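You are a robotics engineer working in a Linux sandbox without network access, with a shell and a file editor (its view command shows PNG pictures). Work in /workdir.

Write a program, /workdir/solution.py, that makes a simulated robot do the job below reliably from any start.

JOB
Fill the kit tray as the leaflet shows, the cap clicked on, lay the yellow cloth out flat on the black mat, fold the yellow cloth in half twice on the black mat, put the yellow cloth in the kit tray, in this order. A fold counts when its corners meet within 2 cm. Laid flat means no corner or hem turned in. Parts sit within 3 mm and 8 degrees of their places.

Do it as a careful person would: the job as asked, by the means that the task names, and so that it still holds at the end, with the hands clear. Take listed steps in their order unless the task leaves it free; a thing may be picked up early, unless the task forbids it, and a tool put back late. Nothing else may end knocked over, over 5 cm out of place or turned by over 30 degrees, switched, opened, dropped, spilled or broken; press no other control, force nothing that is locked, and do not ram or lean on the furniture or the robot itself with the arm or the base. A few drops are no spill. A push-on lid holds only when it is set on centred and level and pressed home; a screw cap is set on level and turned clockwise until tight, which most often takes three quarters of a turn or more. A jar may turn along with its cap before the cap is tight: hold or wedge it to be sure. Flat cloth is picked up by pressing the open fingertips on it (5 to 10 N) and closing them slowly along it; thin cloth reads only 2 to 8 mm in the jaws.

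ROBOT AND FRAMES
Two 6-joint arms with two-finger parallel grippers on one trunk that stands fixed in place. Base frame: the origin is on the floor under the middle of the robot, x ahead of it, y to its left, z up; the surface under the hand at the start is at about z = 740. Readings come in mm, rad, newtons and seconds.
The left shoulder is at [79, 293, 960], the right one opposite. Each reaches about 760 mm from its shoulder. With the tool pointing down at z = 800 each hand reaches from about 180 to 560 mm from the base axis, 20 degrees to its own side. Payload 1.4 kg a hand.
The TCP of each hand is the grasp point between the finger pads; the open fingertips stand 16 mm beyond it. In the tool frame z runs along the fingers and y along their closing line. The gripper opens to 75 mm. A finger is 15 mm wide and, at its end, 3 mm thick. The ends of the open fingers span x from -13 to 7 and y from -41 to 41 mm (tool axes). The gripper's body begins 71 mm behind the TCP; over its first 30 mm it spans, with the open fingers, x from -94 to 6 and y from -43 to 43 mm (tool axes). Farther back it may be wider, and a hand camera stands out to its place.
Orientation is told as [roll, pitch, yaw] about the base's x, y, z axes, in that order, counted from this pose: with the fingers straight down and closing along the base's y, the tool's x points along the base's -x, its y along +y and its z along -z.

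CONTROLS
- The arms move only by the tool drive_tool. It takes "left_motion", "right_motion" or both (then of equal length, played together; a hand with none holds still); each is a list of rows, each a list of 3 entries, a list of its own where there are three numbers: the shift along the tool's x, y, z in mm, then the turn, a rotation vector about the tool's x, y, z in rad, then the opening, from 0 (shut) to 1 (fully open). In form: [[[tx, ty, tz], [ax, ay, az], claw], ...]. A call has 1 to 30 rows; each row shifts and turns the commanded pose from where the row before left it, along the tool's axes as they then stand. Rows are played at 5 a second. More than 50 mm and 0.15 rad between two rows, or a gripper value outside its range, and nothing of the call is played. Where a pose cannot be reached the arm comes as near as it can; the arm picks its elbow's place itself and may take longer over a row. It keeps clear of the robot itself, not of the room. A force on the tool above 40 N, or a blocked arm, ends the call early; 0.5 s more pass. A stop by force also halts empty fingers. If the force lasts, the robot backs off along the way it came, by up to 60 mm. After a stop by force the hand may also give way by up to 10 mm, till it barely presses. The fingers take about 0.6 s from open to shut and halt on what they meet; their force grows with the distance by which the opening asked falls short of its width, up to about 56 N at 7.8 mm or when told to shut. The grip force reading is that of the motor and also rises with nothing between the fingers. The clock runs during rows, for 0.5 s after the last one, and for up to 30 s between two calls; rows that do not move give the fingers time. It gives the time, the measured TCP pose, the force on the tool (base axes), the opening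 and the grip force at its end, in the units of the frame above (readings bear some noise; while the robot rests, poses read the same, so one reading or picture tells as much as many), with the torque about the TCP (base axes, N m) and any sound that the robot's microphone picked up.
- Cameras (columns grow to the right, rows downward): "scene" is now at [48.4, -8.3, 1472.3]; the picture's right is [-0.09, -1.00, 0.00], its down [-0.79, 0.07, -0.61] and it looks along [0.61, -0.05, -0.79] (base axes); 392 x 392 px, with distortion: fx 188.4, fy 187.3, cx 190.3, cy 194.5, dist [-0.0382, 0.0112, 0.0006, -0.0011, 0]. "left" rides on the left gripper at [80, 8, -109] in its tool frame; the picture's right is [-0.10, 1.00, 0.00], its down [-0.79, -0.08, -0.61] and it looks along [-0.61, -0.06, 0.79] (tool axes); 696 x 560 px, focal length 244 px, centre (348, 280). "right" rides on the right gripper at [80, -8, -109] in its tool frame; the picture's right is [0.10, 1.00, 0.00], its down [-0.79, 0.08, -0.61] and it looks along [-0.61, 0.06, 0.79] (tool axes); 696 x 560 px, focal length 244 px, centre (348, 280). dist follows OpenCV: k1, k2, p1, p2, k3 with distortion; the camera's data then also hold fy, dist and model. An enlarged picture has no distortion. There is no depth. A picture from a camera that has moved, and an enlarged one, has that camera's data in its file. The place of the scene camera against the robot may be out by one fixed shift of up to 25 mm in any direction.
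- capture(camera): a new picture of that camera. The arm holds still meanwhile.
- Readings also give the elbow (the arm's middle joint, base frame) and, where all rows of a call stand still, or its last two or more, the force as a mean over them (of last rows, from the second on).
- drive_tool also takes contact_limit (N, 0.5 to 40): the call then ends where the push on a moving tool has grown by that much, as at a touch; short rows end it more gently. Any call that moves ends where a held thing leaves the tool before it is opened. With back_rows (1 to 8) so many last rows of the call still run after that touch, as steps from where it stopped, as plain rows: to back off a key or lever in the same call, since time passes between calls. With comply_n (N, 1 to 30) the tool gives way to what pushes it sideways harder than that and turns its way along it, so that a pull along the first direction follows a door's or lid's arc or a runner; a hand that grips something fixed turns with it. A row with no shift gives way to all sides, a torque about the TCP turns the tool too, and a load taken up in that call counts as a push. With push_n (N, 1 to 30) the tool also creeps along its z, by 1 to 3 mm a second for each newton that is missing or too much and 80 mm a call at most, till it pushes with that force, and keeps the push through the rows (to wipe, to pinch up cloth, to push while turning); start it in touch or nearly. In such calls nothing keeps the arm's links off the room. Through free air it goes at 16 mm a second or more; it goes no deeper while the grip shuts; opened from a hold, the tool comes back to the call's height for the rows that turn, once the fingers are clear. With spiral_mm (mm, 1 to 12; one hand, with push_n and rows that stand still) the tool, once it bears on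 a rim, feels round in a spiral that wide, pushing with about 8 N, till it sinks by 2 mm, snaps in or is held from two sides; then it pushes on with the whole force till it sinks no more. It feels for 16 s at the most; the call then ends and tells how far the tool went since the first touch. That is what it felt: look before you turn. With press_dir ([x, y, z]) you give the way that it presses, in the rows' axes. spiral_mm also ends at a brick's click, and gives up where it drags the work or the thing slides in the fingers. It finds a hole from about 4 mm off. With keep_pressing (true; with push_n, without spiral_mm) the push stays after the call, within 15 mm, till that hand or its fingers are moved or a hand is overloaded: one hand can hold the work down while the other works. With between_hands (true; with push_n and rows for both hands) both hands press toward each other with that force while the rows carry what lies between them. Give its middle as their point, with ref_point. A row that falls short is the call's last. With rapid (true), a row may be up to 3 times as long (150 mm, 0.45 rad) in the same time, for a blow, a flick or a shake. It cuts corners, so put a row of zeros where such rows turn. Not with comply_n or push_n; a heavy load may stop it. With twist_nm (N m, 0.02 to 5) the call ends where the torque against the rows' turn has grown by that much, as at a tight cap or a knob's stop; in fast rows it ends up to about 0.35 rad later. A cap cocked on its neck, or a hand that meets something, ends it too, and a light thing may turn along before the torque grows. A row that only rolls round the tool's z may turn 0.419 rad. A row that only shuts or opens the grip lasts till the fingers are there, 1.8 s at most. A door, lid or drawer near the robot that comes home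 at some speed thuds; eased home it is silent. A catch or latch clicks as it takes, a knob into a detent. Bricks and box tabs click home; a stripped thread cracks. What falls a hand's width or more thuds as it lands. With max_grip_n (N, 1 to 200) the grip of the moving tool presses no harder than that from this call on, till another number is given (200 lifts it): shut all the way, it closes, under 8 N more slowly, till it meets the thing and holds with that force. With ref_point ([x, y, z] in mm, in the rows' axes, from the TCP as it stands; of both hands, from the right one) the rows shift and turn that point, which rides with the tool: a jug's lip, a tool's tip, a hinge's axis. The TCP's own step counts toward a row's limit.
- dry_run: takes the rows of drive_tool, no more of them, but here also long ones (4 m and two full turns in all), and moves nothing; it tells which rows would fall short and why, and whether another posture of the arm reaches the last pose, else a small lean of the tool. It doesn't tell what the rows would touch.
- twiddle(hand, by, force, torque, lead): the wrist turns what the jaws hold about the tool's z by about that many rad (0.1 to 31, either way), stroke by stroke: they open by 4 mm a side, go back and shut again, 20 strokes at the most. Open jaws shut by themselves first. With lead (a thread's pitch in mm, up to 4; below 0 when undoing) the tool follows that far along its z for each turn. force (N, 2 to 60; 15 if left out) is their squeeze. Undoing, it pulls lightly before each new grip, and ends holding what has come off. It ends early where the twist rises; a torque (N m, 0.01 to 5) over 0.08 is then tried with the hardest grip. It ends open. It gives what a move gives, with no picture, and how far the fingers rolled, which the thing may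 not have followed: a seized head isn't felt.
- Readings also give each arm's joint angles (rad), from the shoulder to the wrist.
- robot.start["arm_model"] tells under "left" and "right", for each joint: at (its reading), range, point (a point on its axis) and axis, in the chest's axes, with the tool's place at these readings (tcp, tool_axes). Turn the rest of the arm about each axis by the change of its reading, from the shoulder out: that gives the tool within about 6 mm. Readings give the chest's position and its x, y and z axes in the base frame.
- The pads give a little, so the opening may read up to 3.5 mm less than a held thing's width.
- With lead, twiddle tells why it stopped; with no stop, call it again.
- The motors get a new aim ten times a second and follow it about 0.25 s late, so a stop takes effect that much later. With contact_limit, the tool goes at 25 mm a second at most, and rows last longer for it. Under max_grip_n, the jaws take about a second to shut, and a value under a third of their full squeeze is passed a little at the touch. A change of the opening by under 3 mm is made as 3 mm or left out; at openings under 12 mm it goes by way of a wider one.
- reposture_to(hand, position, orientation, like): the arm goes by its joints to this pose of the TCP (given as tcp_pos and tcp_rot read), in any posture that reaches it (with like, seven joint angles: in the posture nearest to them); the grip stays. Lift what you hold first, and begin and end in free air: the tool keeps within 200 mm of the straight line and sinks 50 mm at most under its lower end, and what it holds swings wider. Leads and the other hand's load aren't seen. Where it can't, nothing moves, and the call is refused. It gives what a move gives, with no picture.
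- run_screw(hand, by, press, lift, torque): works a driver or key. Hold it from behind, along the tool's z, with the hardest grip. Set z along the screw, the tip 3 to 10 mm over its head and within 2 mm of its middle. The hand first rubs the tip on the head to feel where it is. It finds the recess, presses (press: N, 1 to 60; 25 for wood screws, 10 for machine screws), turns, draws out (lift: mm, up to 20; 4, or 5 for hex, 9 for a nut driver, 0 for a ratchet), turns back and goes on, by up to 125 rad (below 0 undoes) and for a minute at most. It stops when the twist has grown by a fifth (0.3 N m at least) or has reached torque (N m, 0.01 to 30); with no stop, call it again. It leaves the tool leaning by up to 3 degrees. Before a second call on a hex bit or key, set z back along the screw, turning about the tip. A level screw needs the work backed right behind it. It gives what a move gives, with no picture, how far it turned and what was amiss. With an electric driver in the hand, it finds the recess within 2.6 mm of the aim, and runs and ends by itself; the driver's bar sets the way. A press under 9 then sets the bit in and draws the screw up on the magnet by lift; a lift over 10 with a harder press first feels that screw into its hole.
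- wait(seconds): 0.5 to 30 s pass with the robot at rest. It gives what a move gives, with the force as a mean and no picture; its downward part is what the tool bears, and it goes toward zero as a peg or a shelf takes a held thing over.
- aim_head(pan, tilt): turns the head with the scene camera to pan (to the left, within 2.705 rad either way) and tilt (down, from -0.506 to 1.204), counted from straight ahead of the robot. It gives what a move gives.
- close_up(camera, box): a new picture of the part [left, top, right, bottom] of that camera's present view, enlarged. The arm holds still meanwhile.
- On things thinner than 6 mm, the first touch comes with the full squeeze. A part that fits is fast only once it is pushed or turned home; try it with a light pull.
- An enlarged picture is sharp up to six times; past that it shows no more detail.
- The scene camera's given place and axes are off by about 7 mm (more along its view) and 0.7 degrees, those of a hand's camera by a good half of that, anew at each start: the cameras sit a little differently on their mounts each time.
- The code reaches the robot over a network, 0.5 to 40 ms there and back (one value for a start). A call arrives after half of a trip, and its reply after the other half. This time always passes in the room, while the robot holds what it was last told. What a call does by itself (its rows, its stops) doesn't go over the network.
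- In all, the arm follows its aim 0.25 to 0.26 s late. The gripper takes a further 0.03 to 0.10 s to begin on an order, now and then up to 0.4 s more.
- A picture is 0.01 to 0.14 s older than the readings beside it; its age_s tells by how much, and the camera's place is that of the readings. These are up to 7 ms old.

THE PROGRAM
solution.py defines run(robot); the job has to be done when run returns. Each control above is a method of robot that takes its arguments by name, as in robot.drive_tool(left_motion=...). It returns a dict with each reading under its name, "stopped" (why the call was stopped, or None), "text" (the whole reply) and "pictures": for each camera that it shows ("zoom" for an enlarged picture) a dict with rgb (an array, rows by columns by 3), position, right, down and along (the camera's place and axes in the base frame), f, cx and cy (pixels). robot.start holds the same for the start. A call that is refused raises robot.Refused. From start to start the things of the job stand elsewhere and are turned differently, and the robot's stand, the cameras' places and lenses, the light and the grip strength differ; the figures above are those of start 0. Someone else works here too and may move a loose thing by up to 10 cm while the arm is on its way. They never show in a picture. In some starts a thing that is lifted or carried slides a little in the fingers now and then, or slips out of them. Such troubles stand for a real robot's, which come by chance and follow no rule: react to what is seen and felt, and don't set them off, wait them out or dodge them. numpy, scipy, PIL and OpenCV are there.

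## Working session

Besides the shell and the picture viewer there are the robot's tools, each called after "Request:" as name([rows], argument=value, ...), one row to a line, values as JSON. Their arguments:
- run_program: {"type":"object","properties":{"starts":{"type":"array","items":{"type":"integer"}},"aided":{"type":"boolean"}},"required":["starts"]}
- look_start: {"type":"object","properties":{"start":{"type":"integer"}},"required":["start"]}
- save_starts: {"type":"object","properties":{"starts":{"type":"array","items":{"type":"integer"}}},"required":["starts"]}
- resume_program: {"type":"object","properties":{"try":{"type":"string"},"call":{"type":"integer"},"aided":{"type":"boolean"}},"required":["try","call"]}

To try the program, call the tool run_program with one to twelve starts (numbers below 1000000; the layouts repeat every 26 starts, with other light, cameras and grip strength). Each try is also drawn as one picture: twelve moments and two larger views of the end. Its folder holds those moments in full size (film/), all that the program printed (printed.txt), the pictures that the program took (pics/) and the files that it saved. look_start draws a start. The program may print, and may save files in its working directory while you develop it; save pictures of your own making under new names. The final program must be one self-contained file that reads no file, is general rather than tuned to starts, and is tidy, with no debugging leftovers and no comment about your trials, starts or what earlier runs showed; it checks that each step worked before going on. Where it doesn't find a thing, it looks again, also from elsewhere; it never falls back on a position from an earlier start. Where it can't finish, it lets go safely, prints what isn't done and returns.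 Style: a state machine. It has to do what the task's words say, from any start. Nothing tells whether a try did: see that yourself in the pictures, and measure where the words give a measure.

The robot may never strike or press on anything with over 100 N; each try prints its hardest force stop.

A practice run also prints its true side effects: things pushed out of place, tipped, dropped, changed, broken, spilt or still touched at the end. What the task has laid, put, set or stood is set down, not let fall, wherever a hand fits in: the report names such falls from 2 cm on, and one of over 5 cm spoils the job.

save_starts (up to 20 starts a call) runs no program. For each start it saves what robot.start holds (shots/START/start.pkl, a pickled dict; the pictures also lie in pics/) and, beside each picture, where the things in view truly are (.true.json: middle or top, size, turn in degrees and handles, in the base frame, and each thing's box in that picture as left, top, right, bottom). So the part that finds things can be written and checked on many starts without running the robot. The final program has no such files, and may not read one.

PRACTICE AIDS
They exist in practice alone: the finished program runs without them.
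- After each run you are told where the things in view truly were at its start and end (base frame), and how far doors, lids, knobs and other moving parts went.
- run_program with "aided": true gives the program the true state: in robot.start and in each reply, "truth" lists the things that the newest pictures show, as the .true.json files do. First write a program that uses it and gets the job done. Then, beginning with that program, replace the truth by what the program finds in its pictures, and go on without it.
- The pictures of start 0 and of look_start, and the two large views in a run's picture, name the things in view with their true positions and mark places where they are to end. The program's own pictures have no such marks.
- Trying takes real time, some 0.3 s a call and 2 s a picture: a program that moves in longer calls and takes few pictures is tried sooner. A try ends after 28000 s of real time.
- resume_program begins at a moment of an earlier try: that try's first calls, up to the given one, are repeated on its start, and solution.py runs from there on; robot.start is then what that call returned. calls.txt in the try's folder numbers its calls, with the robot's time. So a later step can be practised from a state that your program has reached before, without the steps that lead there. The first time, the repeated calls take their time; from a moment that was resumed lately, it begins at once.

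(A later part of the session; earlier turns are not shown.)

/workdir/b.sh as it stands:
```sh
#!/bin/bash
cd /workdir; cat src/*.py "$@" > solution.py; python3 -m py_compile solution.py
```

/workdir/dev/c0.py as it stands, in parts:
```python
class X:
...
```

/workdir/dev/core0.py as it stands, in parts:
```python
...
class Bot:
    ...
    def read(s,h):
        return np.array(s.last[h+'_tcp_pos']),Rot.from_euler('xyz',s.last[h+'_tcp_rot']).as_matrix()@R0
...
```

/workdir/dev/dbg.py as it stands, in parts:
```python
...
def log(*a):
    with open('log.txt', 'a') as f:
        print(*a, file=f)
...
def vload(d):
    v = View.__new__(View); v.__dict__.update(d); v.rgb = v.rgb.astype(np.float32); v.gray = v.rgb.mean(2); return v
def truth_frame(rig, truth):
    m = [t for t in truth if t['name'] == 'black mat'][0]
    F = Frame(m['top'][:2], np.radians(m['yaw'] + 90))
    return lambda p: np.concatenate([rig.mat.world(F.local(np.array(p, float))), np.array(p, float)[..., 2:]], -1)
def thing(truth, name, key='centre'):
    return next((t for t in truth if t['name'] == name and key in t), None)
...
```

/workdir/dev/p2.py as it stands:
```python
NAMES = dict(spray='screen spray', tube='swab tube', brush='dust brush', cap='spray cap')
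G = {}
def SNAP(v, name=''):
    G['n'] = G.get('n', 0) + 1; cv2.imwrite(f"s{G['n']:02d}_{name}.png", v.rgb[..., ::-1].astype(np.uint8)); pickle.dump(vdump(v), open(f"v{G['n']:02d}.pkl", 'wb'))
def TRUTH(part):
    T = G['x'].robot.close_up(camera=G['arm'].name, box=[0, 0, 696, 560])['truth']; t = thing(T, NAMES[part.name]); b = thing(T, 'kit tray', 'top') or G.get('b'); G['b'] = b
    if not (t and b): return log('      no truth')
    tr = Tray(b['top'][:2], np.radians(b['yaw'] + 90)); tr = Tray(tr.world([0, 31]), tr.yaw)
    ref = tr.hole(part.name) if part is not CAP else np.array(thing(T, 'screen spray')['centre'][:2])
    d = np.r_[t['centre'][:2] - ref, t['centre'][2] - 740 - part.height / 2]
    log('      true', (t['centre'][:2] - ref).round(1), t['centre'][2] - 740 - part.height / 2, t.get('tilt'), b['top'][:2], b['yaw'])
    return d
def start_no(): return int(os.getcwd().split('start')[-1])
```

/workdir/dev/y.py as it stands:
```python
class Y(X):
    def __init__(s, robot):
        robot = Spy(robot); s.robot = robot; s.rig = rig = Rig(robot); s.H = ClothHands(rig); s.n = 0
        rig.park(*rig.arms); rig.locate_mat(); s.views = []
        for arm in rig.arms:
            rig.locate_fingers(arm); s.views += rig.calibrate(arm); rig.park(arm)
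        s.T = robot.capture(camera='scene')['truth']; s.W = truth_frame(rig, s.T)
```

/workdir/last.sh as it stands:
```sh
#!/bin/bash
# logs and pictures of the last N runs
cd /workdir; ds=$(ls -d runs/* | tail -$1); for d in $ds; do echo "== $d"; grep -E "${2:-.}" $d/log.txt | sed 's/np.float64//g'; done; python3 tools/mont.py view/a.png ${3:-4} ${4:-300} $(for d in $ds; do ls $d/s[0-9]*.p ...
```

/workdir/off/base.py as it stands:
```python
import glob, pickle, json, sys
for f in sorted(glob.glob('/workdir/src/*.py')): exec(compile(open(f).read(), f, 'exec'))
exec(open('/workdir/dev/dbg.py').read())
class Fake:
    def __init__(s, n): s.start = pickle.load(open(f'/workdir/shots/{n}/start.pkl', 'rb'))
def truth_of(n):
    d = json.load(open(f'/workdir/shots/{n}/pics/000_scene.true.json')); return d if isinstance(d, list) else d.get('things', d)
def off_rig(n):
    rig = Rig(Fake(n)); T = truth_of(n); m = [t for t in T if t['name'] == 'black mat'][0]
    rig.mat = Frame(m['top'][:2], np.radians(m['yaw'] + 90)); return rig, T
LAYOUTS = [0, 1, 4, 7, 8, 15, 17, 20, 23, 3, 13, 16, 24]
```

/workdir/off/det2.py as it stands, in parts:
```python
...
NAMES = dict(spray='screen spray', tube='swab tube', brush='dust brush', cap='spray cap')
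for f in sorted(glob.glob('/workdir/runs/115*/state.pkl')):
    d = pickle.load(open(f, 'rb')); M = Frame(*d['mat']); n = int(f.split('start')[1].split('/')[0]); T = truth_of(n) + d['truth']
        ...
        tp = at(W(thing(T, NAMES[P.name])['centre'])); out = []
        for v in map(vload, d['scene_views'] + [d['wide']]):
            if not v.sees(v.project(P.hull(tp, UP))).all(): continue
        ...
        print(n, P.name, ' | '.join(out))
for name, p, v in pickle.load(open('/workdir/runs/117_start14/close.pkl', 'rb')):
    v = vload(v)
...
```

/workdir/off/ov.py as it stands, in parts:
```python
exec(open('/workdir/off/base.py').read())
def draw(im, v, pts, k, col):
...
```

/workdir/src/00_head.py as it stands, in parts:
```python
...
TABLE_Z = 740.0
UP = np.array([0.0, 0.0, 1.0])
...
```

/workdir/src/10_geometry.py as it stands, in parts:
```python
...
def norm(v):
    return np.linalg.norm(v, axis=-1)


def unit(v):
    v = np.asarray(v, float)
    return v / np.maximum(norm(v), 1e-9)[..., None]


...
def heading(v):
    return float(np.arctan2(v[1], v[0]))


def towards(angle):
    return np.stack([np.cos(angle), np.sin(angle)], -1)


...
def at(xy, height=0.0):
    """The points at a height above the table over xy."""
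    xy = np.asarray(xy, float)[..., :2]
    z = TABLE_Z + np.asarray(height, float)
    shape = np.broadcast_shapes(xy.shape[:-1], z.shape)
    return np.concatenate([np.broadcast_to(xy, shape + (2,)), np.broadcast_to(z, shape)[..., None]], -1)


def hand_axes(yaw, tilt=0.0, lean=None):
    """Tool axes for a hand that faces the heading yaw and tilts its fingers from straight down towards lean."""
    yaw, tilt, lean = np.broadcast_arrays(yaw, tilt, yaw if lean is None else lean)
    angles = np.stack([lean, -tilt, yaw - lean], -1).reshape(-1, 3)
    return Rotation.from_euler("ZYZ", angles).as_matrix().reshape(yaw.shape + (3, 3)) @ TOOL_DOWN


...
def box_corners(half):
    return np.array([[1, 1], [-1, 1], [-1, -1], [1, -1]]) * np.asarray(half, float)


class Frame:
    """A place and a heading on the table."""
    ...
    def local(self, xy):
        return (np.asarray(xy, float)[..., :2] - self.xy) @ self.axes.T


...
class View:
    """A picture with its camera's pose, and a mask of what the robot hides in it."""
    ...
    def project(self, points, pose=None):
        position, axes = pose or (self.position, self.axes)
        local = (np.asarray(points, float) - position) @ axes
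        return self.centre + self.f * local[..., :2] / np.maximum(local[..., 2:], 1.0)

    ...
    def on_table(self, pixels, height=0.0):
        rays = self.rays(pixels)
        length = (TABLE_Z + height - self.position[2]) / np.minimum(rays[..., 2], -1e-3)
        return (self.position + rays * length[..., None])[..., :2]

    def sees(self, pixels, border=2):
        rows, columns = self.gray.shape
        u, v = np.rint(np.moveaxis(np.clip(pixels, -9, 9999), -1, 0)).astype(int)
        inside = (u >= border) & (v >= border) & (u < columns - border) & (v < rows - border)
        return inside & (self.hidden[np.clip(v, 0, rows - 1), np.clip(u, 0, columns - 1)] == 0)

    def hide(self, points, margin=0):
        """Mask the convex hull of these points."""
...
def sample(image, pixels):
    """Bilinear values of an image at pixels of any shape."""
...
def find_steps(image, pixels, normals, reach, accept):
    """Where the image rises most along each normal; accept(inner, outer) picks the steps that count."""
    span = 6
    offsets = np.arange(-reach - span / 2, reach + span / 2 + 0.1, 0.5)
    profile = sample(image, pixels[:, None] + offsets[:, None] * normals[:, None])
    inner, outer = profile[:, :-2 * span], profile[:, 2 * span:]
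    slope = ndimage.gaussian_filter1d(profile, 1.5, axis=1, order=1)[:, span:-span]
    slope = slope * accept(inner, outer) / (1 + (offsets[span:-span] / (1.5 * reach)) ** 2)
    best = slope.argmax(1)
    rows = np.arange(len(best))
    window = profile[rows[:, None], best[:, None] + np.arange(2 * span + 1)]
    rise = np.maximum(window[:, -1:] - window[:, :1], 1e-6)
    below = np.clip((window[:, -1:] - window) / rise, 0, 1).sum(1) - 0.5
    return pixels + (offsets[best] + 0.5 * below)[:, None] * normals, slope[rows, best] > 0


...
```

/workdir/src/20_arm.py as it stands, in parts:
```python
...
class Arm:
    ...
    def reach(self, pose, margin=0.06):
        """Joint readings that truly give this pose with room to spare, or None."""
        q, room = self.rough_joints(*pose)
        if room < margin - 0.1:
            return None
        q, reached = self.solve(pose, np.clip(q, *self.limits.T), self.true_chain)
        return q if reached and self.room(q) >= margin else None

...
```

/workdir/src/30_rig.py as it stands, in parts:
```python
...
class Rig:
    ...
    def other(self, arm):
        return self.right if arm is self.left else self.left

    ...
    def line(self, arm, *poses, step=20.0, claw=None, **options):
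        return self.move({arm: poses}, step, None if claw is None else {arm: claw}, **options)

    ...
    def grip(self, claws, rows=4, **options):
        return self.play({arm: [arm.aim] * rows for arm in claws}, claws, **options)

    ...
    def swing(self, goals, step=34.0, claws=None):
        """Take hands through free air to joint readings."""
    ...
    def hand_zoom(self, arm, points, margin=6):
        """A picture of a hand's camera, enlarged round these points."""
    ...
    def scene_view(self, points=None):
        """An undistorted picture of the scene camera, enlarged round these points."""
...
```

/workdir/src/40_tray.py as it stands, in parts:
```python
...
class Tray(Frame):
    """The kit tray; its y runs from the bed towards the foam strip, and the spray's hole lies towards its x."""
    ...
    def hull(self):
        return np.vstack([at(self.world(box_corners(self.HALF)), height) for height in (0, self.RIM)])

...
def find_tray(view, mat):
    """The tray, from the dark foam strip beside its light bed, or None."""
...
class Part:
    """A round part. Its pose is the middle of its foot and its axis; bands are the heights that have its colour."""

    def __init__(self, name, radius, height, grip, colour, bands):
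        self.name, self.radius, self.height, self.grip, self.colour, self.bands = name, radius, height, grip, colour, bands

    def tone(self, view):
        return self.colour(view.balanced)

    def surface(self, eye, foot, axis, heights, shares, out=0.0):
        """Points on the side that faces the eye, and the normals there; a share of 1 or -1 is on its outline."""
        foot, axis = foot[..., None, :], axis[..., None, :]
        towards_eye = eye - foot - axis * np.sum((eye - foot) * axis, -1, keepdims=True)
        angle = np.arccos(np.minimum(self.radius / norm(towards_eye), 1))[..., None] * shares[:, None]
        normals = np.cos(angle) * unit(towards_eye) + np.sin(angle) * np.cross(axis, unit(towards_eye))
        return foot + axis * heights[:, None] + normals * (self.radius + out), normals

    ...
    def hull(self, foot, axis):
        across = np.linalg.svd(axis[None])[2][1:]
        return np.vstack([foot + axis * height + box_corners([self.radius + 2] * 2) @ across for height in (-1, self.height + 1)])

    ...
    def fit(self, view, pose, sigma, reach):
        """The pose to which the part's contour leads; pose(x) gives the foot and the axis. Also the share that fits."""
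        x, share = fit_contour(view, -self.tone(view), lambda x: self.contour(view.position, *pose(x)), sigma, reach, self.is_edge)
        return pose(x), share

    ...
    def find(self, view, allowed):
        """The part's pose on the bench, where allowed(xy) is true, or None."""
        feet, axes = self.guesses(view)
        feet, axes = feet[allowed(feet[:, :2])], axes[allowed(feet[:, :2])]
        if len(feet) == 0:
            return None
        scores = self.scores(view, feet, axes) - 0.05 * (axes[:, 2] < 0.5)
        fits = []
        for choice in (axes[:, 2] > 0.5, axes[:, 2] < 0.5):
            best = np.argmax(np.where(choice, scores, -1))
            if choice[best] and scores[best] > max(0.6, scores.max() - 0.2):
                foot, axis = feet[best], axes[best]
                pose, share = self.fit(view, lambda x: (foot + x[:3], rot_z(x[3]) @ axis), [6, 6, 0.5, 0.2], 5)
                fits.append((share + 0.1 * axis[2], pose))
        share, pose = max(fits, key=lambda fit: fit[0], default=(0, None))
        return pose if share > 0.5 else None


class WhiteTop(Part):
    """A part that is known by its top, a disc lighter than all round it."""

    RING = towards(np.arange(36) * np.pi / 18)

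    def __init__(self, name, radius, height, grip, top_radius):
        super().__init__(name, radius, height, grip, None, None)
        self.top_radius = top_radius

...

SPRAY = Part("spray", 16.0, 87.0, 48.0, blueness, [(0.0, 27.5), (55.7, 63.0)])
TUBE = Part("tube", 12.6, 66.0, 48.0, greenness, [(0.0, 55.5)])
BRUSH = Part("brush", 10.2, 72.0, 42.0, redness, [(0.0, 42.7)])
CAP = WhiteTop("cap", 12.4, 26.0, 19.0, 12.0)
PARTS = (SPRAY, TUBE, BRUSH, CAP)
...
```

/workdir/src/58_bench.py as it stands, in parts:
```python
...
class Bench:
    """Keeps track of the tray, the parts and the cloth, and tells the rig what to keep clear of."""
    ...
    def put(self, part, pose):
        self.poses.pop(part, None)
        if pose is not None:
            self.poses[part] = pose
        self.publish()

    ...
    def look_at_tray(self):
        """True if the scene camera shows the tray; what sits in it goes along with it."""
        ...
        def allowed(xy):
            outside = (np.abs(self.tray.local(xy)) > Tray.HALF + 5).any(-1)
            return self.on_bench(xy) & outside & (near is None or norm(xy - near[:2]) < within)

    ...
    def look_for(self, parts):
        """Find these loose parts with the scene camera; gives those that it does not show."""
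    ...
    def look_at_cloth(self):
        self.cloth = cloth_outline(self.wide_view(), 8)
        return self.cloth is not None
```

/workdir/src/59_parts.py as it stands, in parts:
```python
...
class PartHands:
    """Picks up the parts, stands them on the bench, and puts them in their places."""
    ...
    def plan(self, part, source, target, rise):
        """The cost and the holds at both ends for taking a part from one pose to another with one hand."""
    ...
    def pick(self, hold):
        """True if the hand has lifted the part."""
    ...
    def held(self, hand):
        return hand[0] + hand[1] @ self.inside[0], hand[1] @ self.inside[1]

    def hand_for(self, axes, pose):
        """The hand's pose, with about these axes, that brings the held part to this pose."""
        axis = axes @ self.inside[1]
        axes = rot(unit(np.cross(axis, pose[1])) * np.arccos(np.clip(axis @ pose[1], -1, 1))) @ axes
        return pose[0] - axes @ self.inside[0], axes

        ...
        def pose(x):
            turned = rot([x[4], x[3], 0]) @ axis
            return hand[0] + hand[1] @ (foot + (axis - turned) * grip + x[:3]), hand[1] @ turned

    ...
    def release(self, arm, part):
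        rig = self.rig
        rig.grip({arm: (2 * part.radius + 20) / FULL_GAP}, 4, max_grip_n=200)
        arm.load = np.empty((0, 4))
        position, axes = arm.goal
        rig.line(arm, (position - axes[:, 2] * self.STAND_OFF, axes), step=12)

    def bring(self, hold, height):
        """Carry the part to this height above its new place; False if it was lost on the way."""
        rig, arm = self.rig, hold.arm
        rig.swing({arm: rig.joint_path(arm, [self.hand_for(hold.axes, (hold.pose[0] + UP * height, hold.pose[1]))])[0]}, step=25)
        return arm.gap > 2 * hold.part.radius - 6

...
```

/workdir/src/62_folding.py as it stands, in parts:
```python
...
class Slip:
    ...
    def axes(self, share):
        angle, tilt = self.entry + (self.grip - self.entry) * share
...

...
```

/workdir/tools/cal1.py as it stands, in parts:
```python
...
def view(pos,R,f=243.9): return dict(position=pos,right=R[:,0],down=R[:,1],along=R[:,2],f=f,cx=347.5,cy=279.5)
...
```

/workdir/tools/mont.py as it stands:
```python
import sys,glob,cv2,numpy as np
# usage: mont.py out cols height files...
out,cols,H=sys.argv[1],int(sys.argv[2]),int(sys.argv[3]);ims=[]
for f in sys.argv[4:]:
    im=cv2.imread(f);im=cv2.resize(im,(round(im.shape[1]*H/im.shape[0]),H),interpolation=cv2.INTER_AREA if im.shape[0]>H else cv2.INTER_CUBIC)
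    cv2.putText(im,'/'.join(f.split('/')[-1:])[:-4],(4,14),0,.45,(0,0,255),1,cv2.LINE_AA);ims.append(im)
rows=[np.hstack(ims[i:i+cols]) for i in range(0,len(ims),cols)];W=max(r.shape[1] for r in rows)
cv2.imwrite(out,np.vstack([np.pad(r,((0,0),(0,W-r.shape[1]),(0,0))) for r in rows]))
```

```bash
cd /workdir; grep -n "" runs/122_start25/calls.txt | tail -3; cat > dev/p4.py <<'E'
@guard
def run(robot):
    x = G['x'] = X(robot, f'/workdir/runs/115_start{start_no()}/state.pkl'); rig = x.rig; B = Bench(rig); P = PartHands(rig, B)
    log(B.look_at_tray(), B.look_at_cloth())
    for p in (SPRAY, TUBE, BRUSH): B.put(p, B.seat(p))
    log(B.look_at_tray(), B.look_for([CAP])); part = CAP
    cost, a, b = P.plan(part, B.poses[part], B.seat(part), 35); arm = G['arm'] = a.arm; log(cost, arm.name, np.arccos(-a.axes[2, 2]))
    log(P.pick(a)); TRUTH(CAP); P.bring(b, 34)
    def look():
        SNAP(rig.hand_zoom(arm, np.vstack([CAP.hull(*P.held(arm.pose)), SPRAY.hull(*B.poses[SPRAY])[4:] - UP * 35]), 12)); return TRUTH(CAP)
    seat = b.pose[0].copy()
    for k in range(2):
        d = look(); seat[:2] = P.held(arm.pose)[0][:2] - d[:2]; rig.line(arm, P.hand_for(b.axes, (seat + UP * (26 - 12 * k), UP)), step=4)
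    look(); o = rig.other(arm); p = seat
    R = hand_axes(heading(p[:2] - o.base), .9); rig.swing({o: o.reach((at(p[:2] - unit(p[:2] - o.base) * 160, 170), R))}); SNAP(rig.hand_zoom(o, at(p[:2] + box_corners([35, 35]), 75))); SNAP(rig.scene_view(at(p[:2] + box_corners([35, 35]), 75)))
    for h in (4, -4, -12, -20, -30):
        rig.line(arm, P.hand_for(b.axes, (seat + UP * h, UP)), step=3); log(h, (P.held(arm.pose)[0] - seat).round(1), arm.force, arm.gap); TRUTH(CAP)
    look()
    rig.grip({arm: arm.claw}, 10, push_n=20, press_dir=(-UP @ arm.reading[1]).tolist()); log((P.held(arm.pose)[0] - seat).round(1), arm.force, arm.gap); look()
    P.release(arm, part); look()
E
./b.sh dev/dbg.py dev/c0.py dev/y.py dev/p2.py dev/p4.py && echo ok
```

```text
122:122 139.4 s close_up
123:123 145.9 s drive_tool
124:124 145.9 s close_up
ok
```

Request:
resume_program(try="122_start25", call=123, aided=true)

```text
start 25: the program ran to its end; ended at 154 s after 13 calls; force stops 0; side effects: none; picture: runs/123_start25/film.png
truly, at the start (base frame, mm): screen spray middle [405.0, -93.0, 784.0], turned -49.0 degrees; dust brush middle [409.0, -242.0, 776.0], turned 34.0 degrees; swab tube middle [396.0, -345.0, 773.0], turned 160.0 degrees; spray cap middle [625.0, -222.0, 753.0], turned -60.0 degrees; yellow cloth middle [490.0, 186.0, 756.0], its own corners [[579.0, 260.0, 742.0], [522.0, 176.0, 741.0], [499.0, 85.0, 741.0], [429.0, 244.0, 710.0]], 32% lying open; black mat top [344.0, -111.0, 740.0], turned -135.0 degrees; kit tray top [620.0, -12.0, 744.0], turned 46.0 degrees; face plate middle [258.0, -499.0, 755.0], turned -135.0 degrees; panel rest middle [258.0, -499.0, 746.0], turned -135.0 degrees; thumb nut middle [320.0, -397.0, 745.0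], turned -135.0 degrees; thumb nut middle [356.0, -434.0, 745.0], turned -135.0 degrees; thumb nut middle [283.0, -361.0, 745.0], turned -135.0 degrees; thumb nut middle [393.0, -471.0, 745.0], turned -135.0 degrees; encoder knob middle [332.0, -615.0, 747.0], turned -135.0 degrees; terminal case middle [134.0, -622.0, 766.0], turned -135.0 degrees; kit tray middle [599.0, -35.0, 755.0], turned 46.0 degrees
truly, at the end (base frame, mm): screen spray middle [494.0, -62.0, 787.0], turned -28.0 degrees; dust brush middle [537.0, -102.0, 780.0], turned 12.0 degrees; swab tube middle [576.0, -141.0, 777.0], turned -152.0 degrees; spray cap middle [625.0, -222.0, 753.0], turned -60.0 degrees; yellow cloth middle [490.0, 186.0, 756.0], its own corners [[579.0, 260.0, 742.0], [522.0, 176.0, 741.0], [499.0, 85.0, 741.0], [429.0, 244.0, 710.0]], 32% lying open; black mat top [344.0, -111.0, 740.0], turned -135.0 degrees; kit tray top [620.0, -12.0, 744.0], turned 46.0 degrees; kit tray middle [598.0, -35.0, 755.0], turned 46.0 degrees; care kit leaflet middle [798.0, -288.0, 873.0], turned -139.0 degrees
```

```bash
cd /workdir; ./last.sh 1 . 4 330; grep -i "sound\|click" $(ls -d runs/* | tail -1)/spy.txt | cut -c1-300
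```

```text
== runs/123_start25
True True
True []
0.5579454385769361 right 0.4999999999999999
   sight cap None
False
      true [ 131. -160.] 0.0 0 [620.0, -12.0] 46.0
CRASH Traceback (most recent call last):
  File "solution.py", line 2195, in run
    try: fn(robot)
         ~~^^^^^^^
  File "solution.py", line 2252, in run
    log(P.pick(a)); TRUTH(CAP); P.bring(b, 34)
                                ~~~~~~~^^^^^^^
  File "solution.py", line 1529, in bring
    rig.swing({arm: rig.joint_path(arm, [self.hand_for(hold.axes, (hold.pose[0] + UP * height, hold.pose[1]))])[0]}, step=25)
                                         ~~~~~~~~~~~~~^^^^^^^^^^^^^^^^^^^^^^^^^^^^^^^^^^^^^^^^^^^^^^^^^^^^^^^
  File "solution.py", line 1500, in hand_for
    axis = axes @ self.inside[1]
                  ~~~~~~~~~~~^^^
TypeError: 'NoneType' object is not subscriptablels: cannot access 'runs/123_start25/s[0-9]*.png': No such file or directory
Traceback (most recent call last):
  File "/workdir/tools/mont.py", line 7, in <module>
    rows=[np.hstack(ims[i:i+cols]) for i in range(0,len(ims),cols)];W=max(r.shape[1] for r in rows)
                                                                      ~~~^^^^^^^^^^^^^^^^^^^^^^^^^^
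ValueError: max() iterable argument is empty
```

View /workdir/view/a.png

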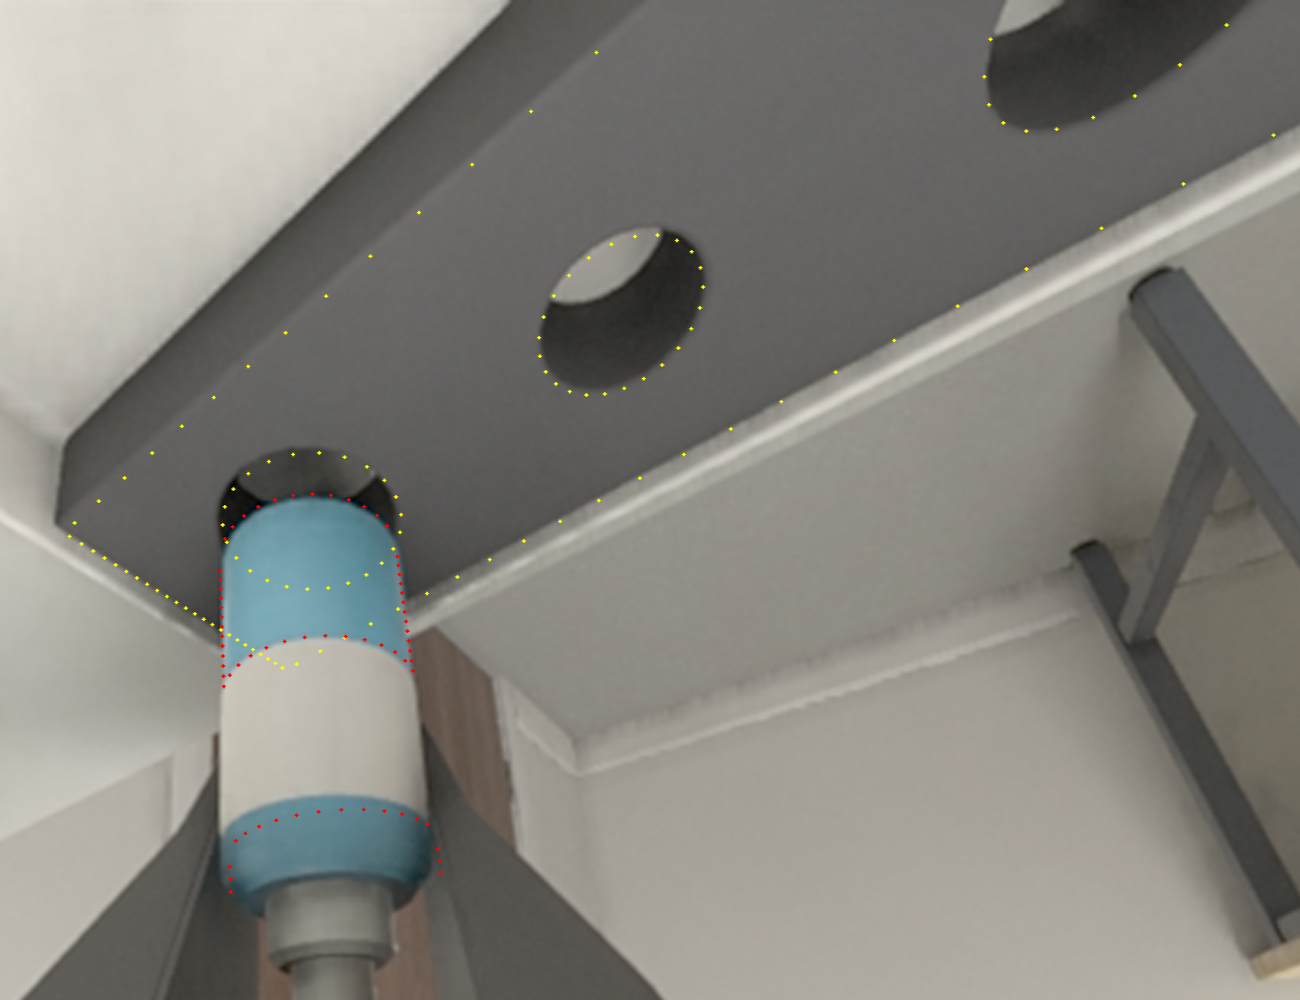

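```bash
cd /workdir; d=runs/123_start25; python3 tools/mont.py view/a.png 2 420 $(ls $d/pics/*.png | tail -3 | head -2); ls $d/pics | tail -6
```

```text
158_zoom.json
158_zoom.png
159_right.json
159_right.png
160_zoom.json
160_zoom.png
```

View /workdir/view/a.png

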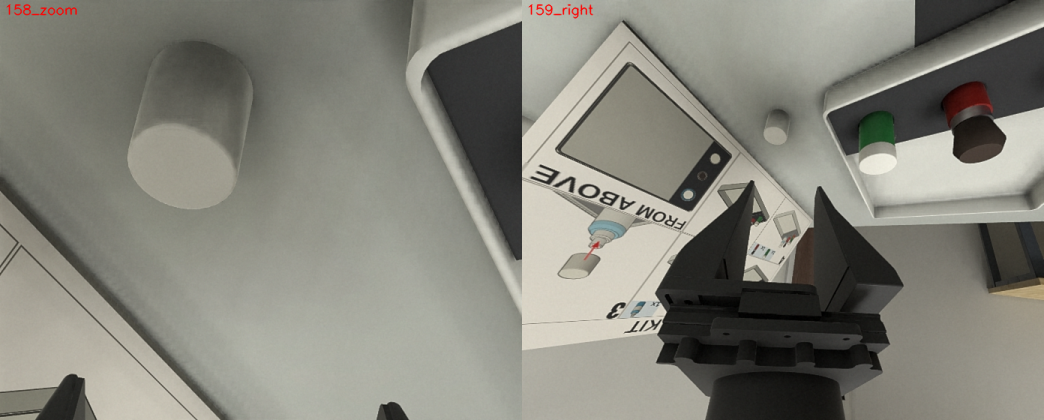

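```bash
cd /workdir; python3 - <<'E'
def sub(path, old, new, count=1):
    s = open(path).read(); assert old in s, (path, old[:50]); open(path, 'w').write(s.replace(old, new, count))
sub('src/10_geometry.py', '''    """Where the image rises most along each normal; accept(inner, outer) picks the steps that count."""''', '''    """Where the image steps most along each normal; accept(inner, outer) is 1 for rises and -1 for falls that count."""''')
sub('src/10_geometry.py', '''    rise = np.maximum(window[:, -1:] - window[:, :1], 1e-6)
''', '''    rise = window[:, -1:] - window[:, :1] + 1e-6
''')
s = open('src/40_tray.py').read()
a, b = s.index('class WhiteTop'), s.index('SPRAY = ')
s = s[:a] + '''class WhitePart(Part):
    """A plain white cylinder, known by its outline alone."""

    def __init__(self, name, radius, height):
        super().__init__(name, radius, height, None, None)

    def tone(self, view):
        return np.log(cv2.GaussianBlur(view.gray, (0, 0), max(0.5, view.f / 700)) + 5)

    def outline(self, eye, feet, axes, count):
        """Points and outward directions round the end that faces the eye, along the sides and round the far end."""
        near = np.sum((eye - feet) * axes, -1)[..., None, None] > self.height / 2
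        sides, normals = self.surface(eye, feet, axes, np.zeros(3), np.array([0.0, 1.0, -1.0]))
        front, axes = normals[..., :1, :], axes[..., None, :]
        angles = np.r_[np.linspace(-np.pi, np.pi, 2 * count, endpoint=False), np.linspace(-1, 1, count // 2)][:, None]
        rings = np.cos(angles) * front + np.sin(angles) * np.cross(axes, front)
        heights = self.height * np.where(np.arange(len(angles))[:, None] < 2 * count, near, ~near)
        steps = np.repeat(np.linspace(3, self.height - 3, count // 2), 2)[:, None]
        pick = [1, 2] * (count // 2)
        points = [feet[..., None, :] + axes * heights + rings * (self.radius - 0.2), sides[..., pick, :] + axes * steps]
        return np.concatenate(points, -2), np.concatenate([rings, normals[..., pick, :]], -2)

    def contour(self, eye, foot, axis):
        points, outward = self.outline(eye, foot, axis, 16)
        return points, np.where(np.arange(len(points))[:, None] < 40, np.cross(axis, outward), axis), outward

    @staticmethod
    def is_edge(inner, outer):
        return np.sign(outer - inner) * (np.abs(outer - inner) > 0.025)

    def guesses(self, view):
        light = (view.gray > 0.5 * np.percentile(view.gray, 90)) & (np.ptp(view.balanced, axis=-1) < 0.3 * view.gray)
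        pixels = np.argwhere(light & (view.hidden == 0))[:, ::-1]
        tops = at(np.unique(np.rint(view.on_table(pixels, self.height) / 1.5), axis=0) * 1.5, self.height)
        inner, outer = (sample(self.tone(view), view.project(tops[:, None] + at(towards(np.arange(10) * np.pi / 5) * radius, -TABLE_Z)))
                        for radius in (self.radius - 2.5, self.radius + 2.5))
        disc = np.clip(np.abs(inner - outer) / 0.05, 0, 1).mean(1) - 3 * inner.std(1)
        feet = at(tops[np.argsort(-disc)[:1500]])
        return feet, 0 * feet + UP

    def scores(self, view, feet, axes):
        points, outward = self.outline(view.position, feet, axes, 8)
        pixels = [view.project(points + outward * step) for step in (-2.0, 2.0)]
        inner, outer = (sample(self.tone(view), values) for values in pixels)
        edges = np.clip(np.maximum(inner - outer, 0.5 * (outer - inner)) / 0.06, 0, 1) * view.sees(pixels[0])
        return edges.mean(1) - 2 * inner[:, :16].std(1)


''' + s[b:]
s = s.replace('''    def __init__(self, name, radius, height, grip, colour, bands):
        self.name, self.radius, self.height, self.grip, self.colour, self.bands = name, radius, height, grip, colour, bands''', '''    def __init__(self, name, radius, height, colour, bands):
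        self.name, self.radius, self.height, self.colour, self.bands = name, radius, height, colour, bands''')
s = s.replace('87.0, 48.0,', '87.0,').replace('66.0, 48.0,', '66.0,').replace('72.0, 42.0,', '72.0,').replace('WhiteTop("cap", 12.4, 26.0, 19.0, 12.0)', 'WhitePart("cap", 12.4, 26.0)')
open('src/40_tray.py', 'w').write(s)
E
cat > off/pic.py <<'E'
def pic(path):
    d = json.load(open(path + '.json')); d = d.get('camera', d); d['rgb'] = cv2.imread(path + '.png')[..., ::-1]; return View(d)
E
cat > off/det3.py <<'E'
exec(open('/workdir/off/base.py').read()); exec(open('/workdir/off/pic.py').read())
def test(label, v, tp, allowed):
    t0 = time.time(); feet, axes = CAP.guesses(v); ok = allowed(feet[:, :2]); feet, axes = feet[ok], axes[ok]; s = CAP.scores(v, feet, axes); near = norm(feet - tp) < 25
    pose = CAP.find(v, allowed); sh = pose and CAP.fit(v, lambda x: (pose[0] + x, UP), [2, 2, .5], 2)[1]
    print(label, f'near {s[near].max(initial=-1):.2f} far {s[~near].max(initial=-1):.2f}', pose and (pose[0] - tp).round(1), sh and round(sh, 2), round(time.time() - t0, 1))
for f in sorted(glob.glob('/workdir/runs/115*/state.pkl')):
    d = pickle.load(open(f, 'rb')); M = Frame(*d['mat']); n = int(f.split('start')[1].split('/')[0]); T = truth_of(n) + d['truth']
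    class R: mat = M
    W = truth_frame(R, T); tr = find_tray(vload(d['wide']), M); allowed = lambda xy: (np.abs(M.local(xy) - [130, 60]) < [305, 460]).all(-1) & (np.abs(tr.local(xy)) > Tray.HALF + 5).any(-1)
    for v in map(vload, d['scene_views']):
        for P, k in ((SPRAY, 'screen spray'), (TUBE, 'swab tube'), (BRUSH, 'dust brush')): v.hide(P.hull(at(W(thing(T, k)['centre'])), UP))
        test(n, v, at(W(thing(T, 'spray cap')['centre'])), allowed)
for k in ('158_zoom', '159_right'): test(k, pic('/workdir/runs/123_start25/pics/' + k), at([625, -222]), lambda xy: norm(xy - [625, -222]) < 100)
name, p, v = pickle.load(open('/workdir/runs/117_start14/close.pkl', 'rb'))[3]; test('close', vload(v), at(p), lambda xy: norm(xy - p) < 100)
E
python3 off/det3.py
```

```text
14 near 0.96 far 0.63 [-1.7  0.5  0. ] 0.62 0.2
14 near 0.96 far 0.60 [-1.4  0.4  0. ] 0.68 0.2
14 near 0.97 far 0.59 [-1.4  0.4  0. ] 0.68 0.3
14 near 0.97 far 0.61 [-1.2  0.5  0. ] 0.62 0.3
14 near -1.00 far 0.61 [142.8 474.9  -0. ] 0.43 0.3
17 near -1.00 far 0.46 None None 0.2
17 near 0.91 far 0.57 [-0.5  0.5 -0. ] 0.79 0.2
17 near 0.08 far 0.58 None None 0.3
17 near 0.94 far 0.49 [-0.6  0.4 -0. ] 0.82 0.3
17 near 0.48 far 0.67 [153.3 386.7  -0. ] 0.55 0.3
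20 near 0.93 far 0.58 [-1.3  0.6  0. ] 0.88 0.2
20 near 0.93 far 0.59 [-1.3  0.5  0. ] 0.93 0.2
20 near 0.32 far 0.60 [ 401.5 -303.9    0. ] 0.43 0.3
20 near 0.34 far 0.64 None None 0.3
20 near -1.00 far 0.64 [191.8 511.7   0. ] 0.41 0.3
25 near -1.00 far 0.44 None None 0.1
25 near 0.92 far 0.54 [-0.9  0.5 -0. ] 0.84 0.2
25 near 0.89 far 0.59 [-1.   0.5 -0. ] 0.82 0.3
25 near 0.91 far 0.59 [-0.9  0.5 -0. ] 0.88 0.3
25 near -1.00 far 0.57 None None 0.3
3 near 0.45 far 0.41 None None 0.1
3 near 0.89 far 0.58 [-1.1  0.4 -0. ] 0.79 0.2
3 near -1.00 far 0.53 None None 0.3
3 near 0.90 far 0.61 [-1.1  0.4 -0. ] 0.8 0.3
3 near 0.92 far 0.61 [-1.   0.4 -0. ] 0.82 0.3
158_zoom near 0.85 far 0.53 [ 8.   4.6 -0. ] 0.43 0.6
159_right near 0.88 far 0.62 [7.7 4.8 0. ] 0.64 0.9
close near 0.95 far 0.53 [0.1 2.  0.4] 0.82 0.3
```

```bash
cd /workdir; python3 - <<'E'
def sub(path, old, new, count=1):
    s = open(path).read(); assert old in s, (path, old[:50]); open(path, 'w').write(s.replace(old, new, count))
sub('src/40_tray.py', 'scores[best] > max(0.6, scores.max() - 0.2)', 'scores[best] > max(self.LIKELY, scores.max() - 0.2)')
sub('src/40_tray.py', 'return pose if share > 0.5 else None', 'return pose if share > 0.35 else None')
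sub('src/40_tray.py', '''that have its colour."""
''', '''that have its colour."""

    LIKELY = 0.5
''')
sub('src/40_tray.py', '''known by its outline alone."""
''', '''known by its outline alone."""

    LIKELY = 0.74
''')
E
./b.sh dev/dbg.py dev/c0.py dev/y.py dev/p2.py dev/p4.py && echo ok
```

```text
ok
```

Request:
resume_program(try="122_start25", call=123, aided=true)

```text
start 25: the program ran to its end; ended at 155 s after 13 calls; force stops 0; side effects: none; picture: runs/124_start25/film.png
truly, at the start (base frame, mm): screen spray middle [405.0, -93.0, 784.0], turned -49.0 degrees; dust brush middle [409.0, -242.0, 776.0], turned 34.0 degrees; swab tube middle [396.0, -345.0, 773.0], turned 160.0 degrees; spray cap middle [625.0, -222.0, 753.0], turned -60.0 degrees; yellow cloth middle [490.0, 186.0, 756.0], its own corners [[579.0, 260.0, 742.0], [522.0, 176.0, 741.0], [499.0, 85.0, 741.0], [429.0, 244.0, 710.0]], 32% lying open; black mat top [344.0, -111.0, 740.0], turned -135.0 degrees; kit tray top [620.0, -12.0, 744.0], turned 46.0 degrees; face plate middle [258.0, -499.0, 755.0], turned -135.0 degrees; panel rest middle [258.0, -499.0, 746.0], turned -135.0 degrees; thumb nut middle [320.0, -397.0, 745.0], turned -135.0 degrees; thumb nut middle [356.0, -434.0, 745.0], turned -135.0 degrees; thumb nut middle [283.0, -361.0, 745.0], turned -135.0 degrees; thumb nut middle [393.0, -471.0, 745.0], turned -135.0 degrees; encoder knob middle [332.0, -615.0, 747.0], turned -135.0 degrees; terminal case middle [134.0, -622.0, 766.0], turned -135.0 degrees; kit tray middle [599.0, -35.0, 755.0], turned 46.0 degrees
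truly, at the end (base frame, mm): screen spray middle [494.0, -62.0, 787.0], turned -28.0 degrees; dust brush middle [537.0, -102.0, 780.0], turned 12.0 degrees; swab tube middle [576.0, -141.0, 777.0], turned -152.0 degrees; spray cap middle [625.0, -222.0, 753.0], turned -60.0 degrees; yellow cloth middle [490.0, 186.0, 756.0], its own corners [[579.0, 260.0, 742.0], [522.0, 176.0, 741.0], [499.0, 85.0, 741.0], [429.0, 244.0, 710.0]], 32% lying open; black mat top [344.0, -111.0, 740.0], turned -135.0 degrees; kit tray top [620.0, -12.0, 744.0], turned 46.0 degrees; kit tray middle [598.0, -35.0, 755.0], turned 46.0 degrees; care kit leaflet middle [798.0, -288.0, 873.0], turned -139.0 degrees
```

```bash
cd /workdir; ./last.sh 1 . 4 330; grep -i "sound\|click" $(ls -d runs/* | tail -1)/spy.txt | cut -c1-300
```

```text
== runs/124_start25
True True
True []
0.5590977248537004 right 0.4999999999999999
   sight cap None
False
      true [ 131. -160.] 0.0 0 [620.0, -12.0] 46.0
CRASH Traceback (most recent call last):
  File "solution.py", line 2210, in run
    try: fn(robot)
         ~~^^^^^^^
  File "solution.py", line 2267, in run
    log(P.pick(a)); TRUTH(CAP); P.bring(b, 34)
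                                ~~~~~~~^^^^^^^
  File "solution.py", line 1544, in bring
    rig.swing({arm: rig.joint_path(arm, [self.hand_for(hold.axes, (hold.pose[0] + UP * height, hold.pose[1]))])[0]}, step=25)
                                         ~~~~~~~~~~~~~^^^^^^^^^^^^^^^^^^^^^^^^^^^^^^^^^^^^^^^^^^^^^^^^^^^^^^^
  File "solution.py", line 1515, in hand_for
    axis = axes @ self.inside[1]
                  ~~~~~~~~~~~^^^
TypeError: 'NoneType' object is not subscriptablels: cannot access 'runs/124_start25/s[0-9]*.png': No such file or directory
Traceback (most recent call last):
  File "/workdir/tools/mont.py", line 7, in <module>
    rows=[np.hstack(ims[i:i+cols]) for i in range(0,len(ims),cols)];W=max(r.shape[1] for r in rows)
                                                                      ~~~^^^^^^^^^^^^^^^^^^^^^^^^^^
ValueError: max() iterable argument is empty
```

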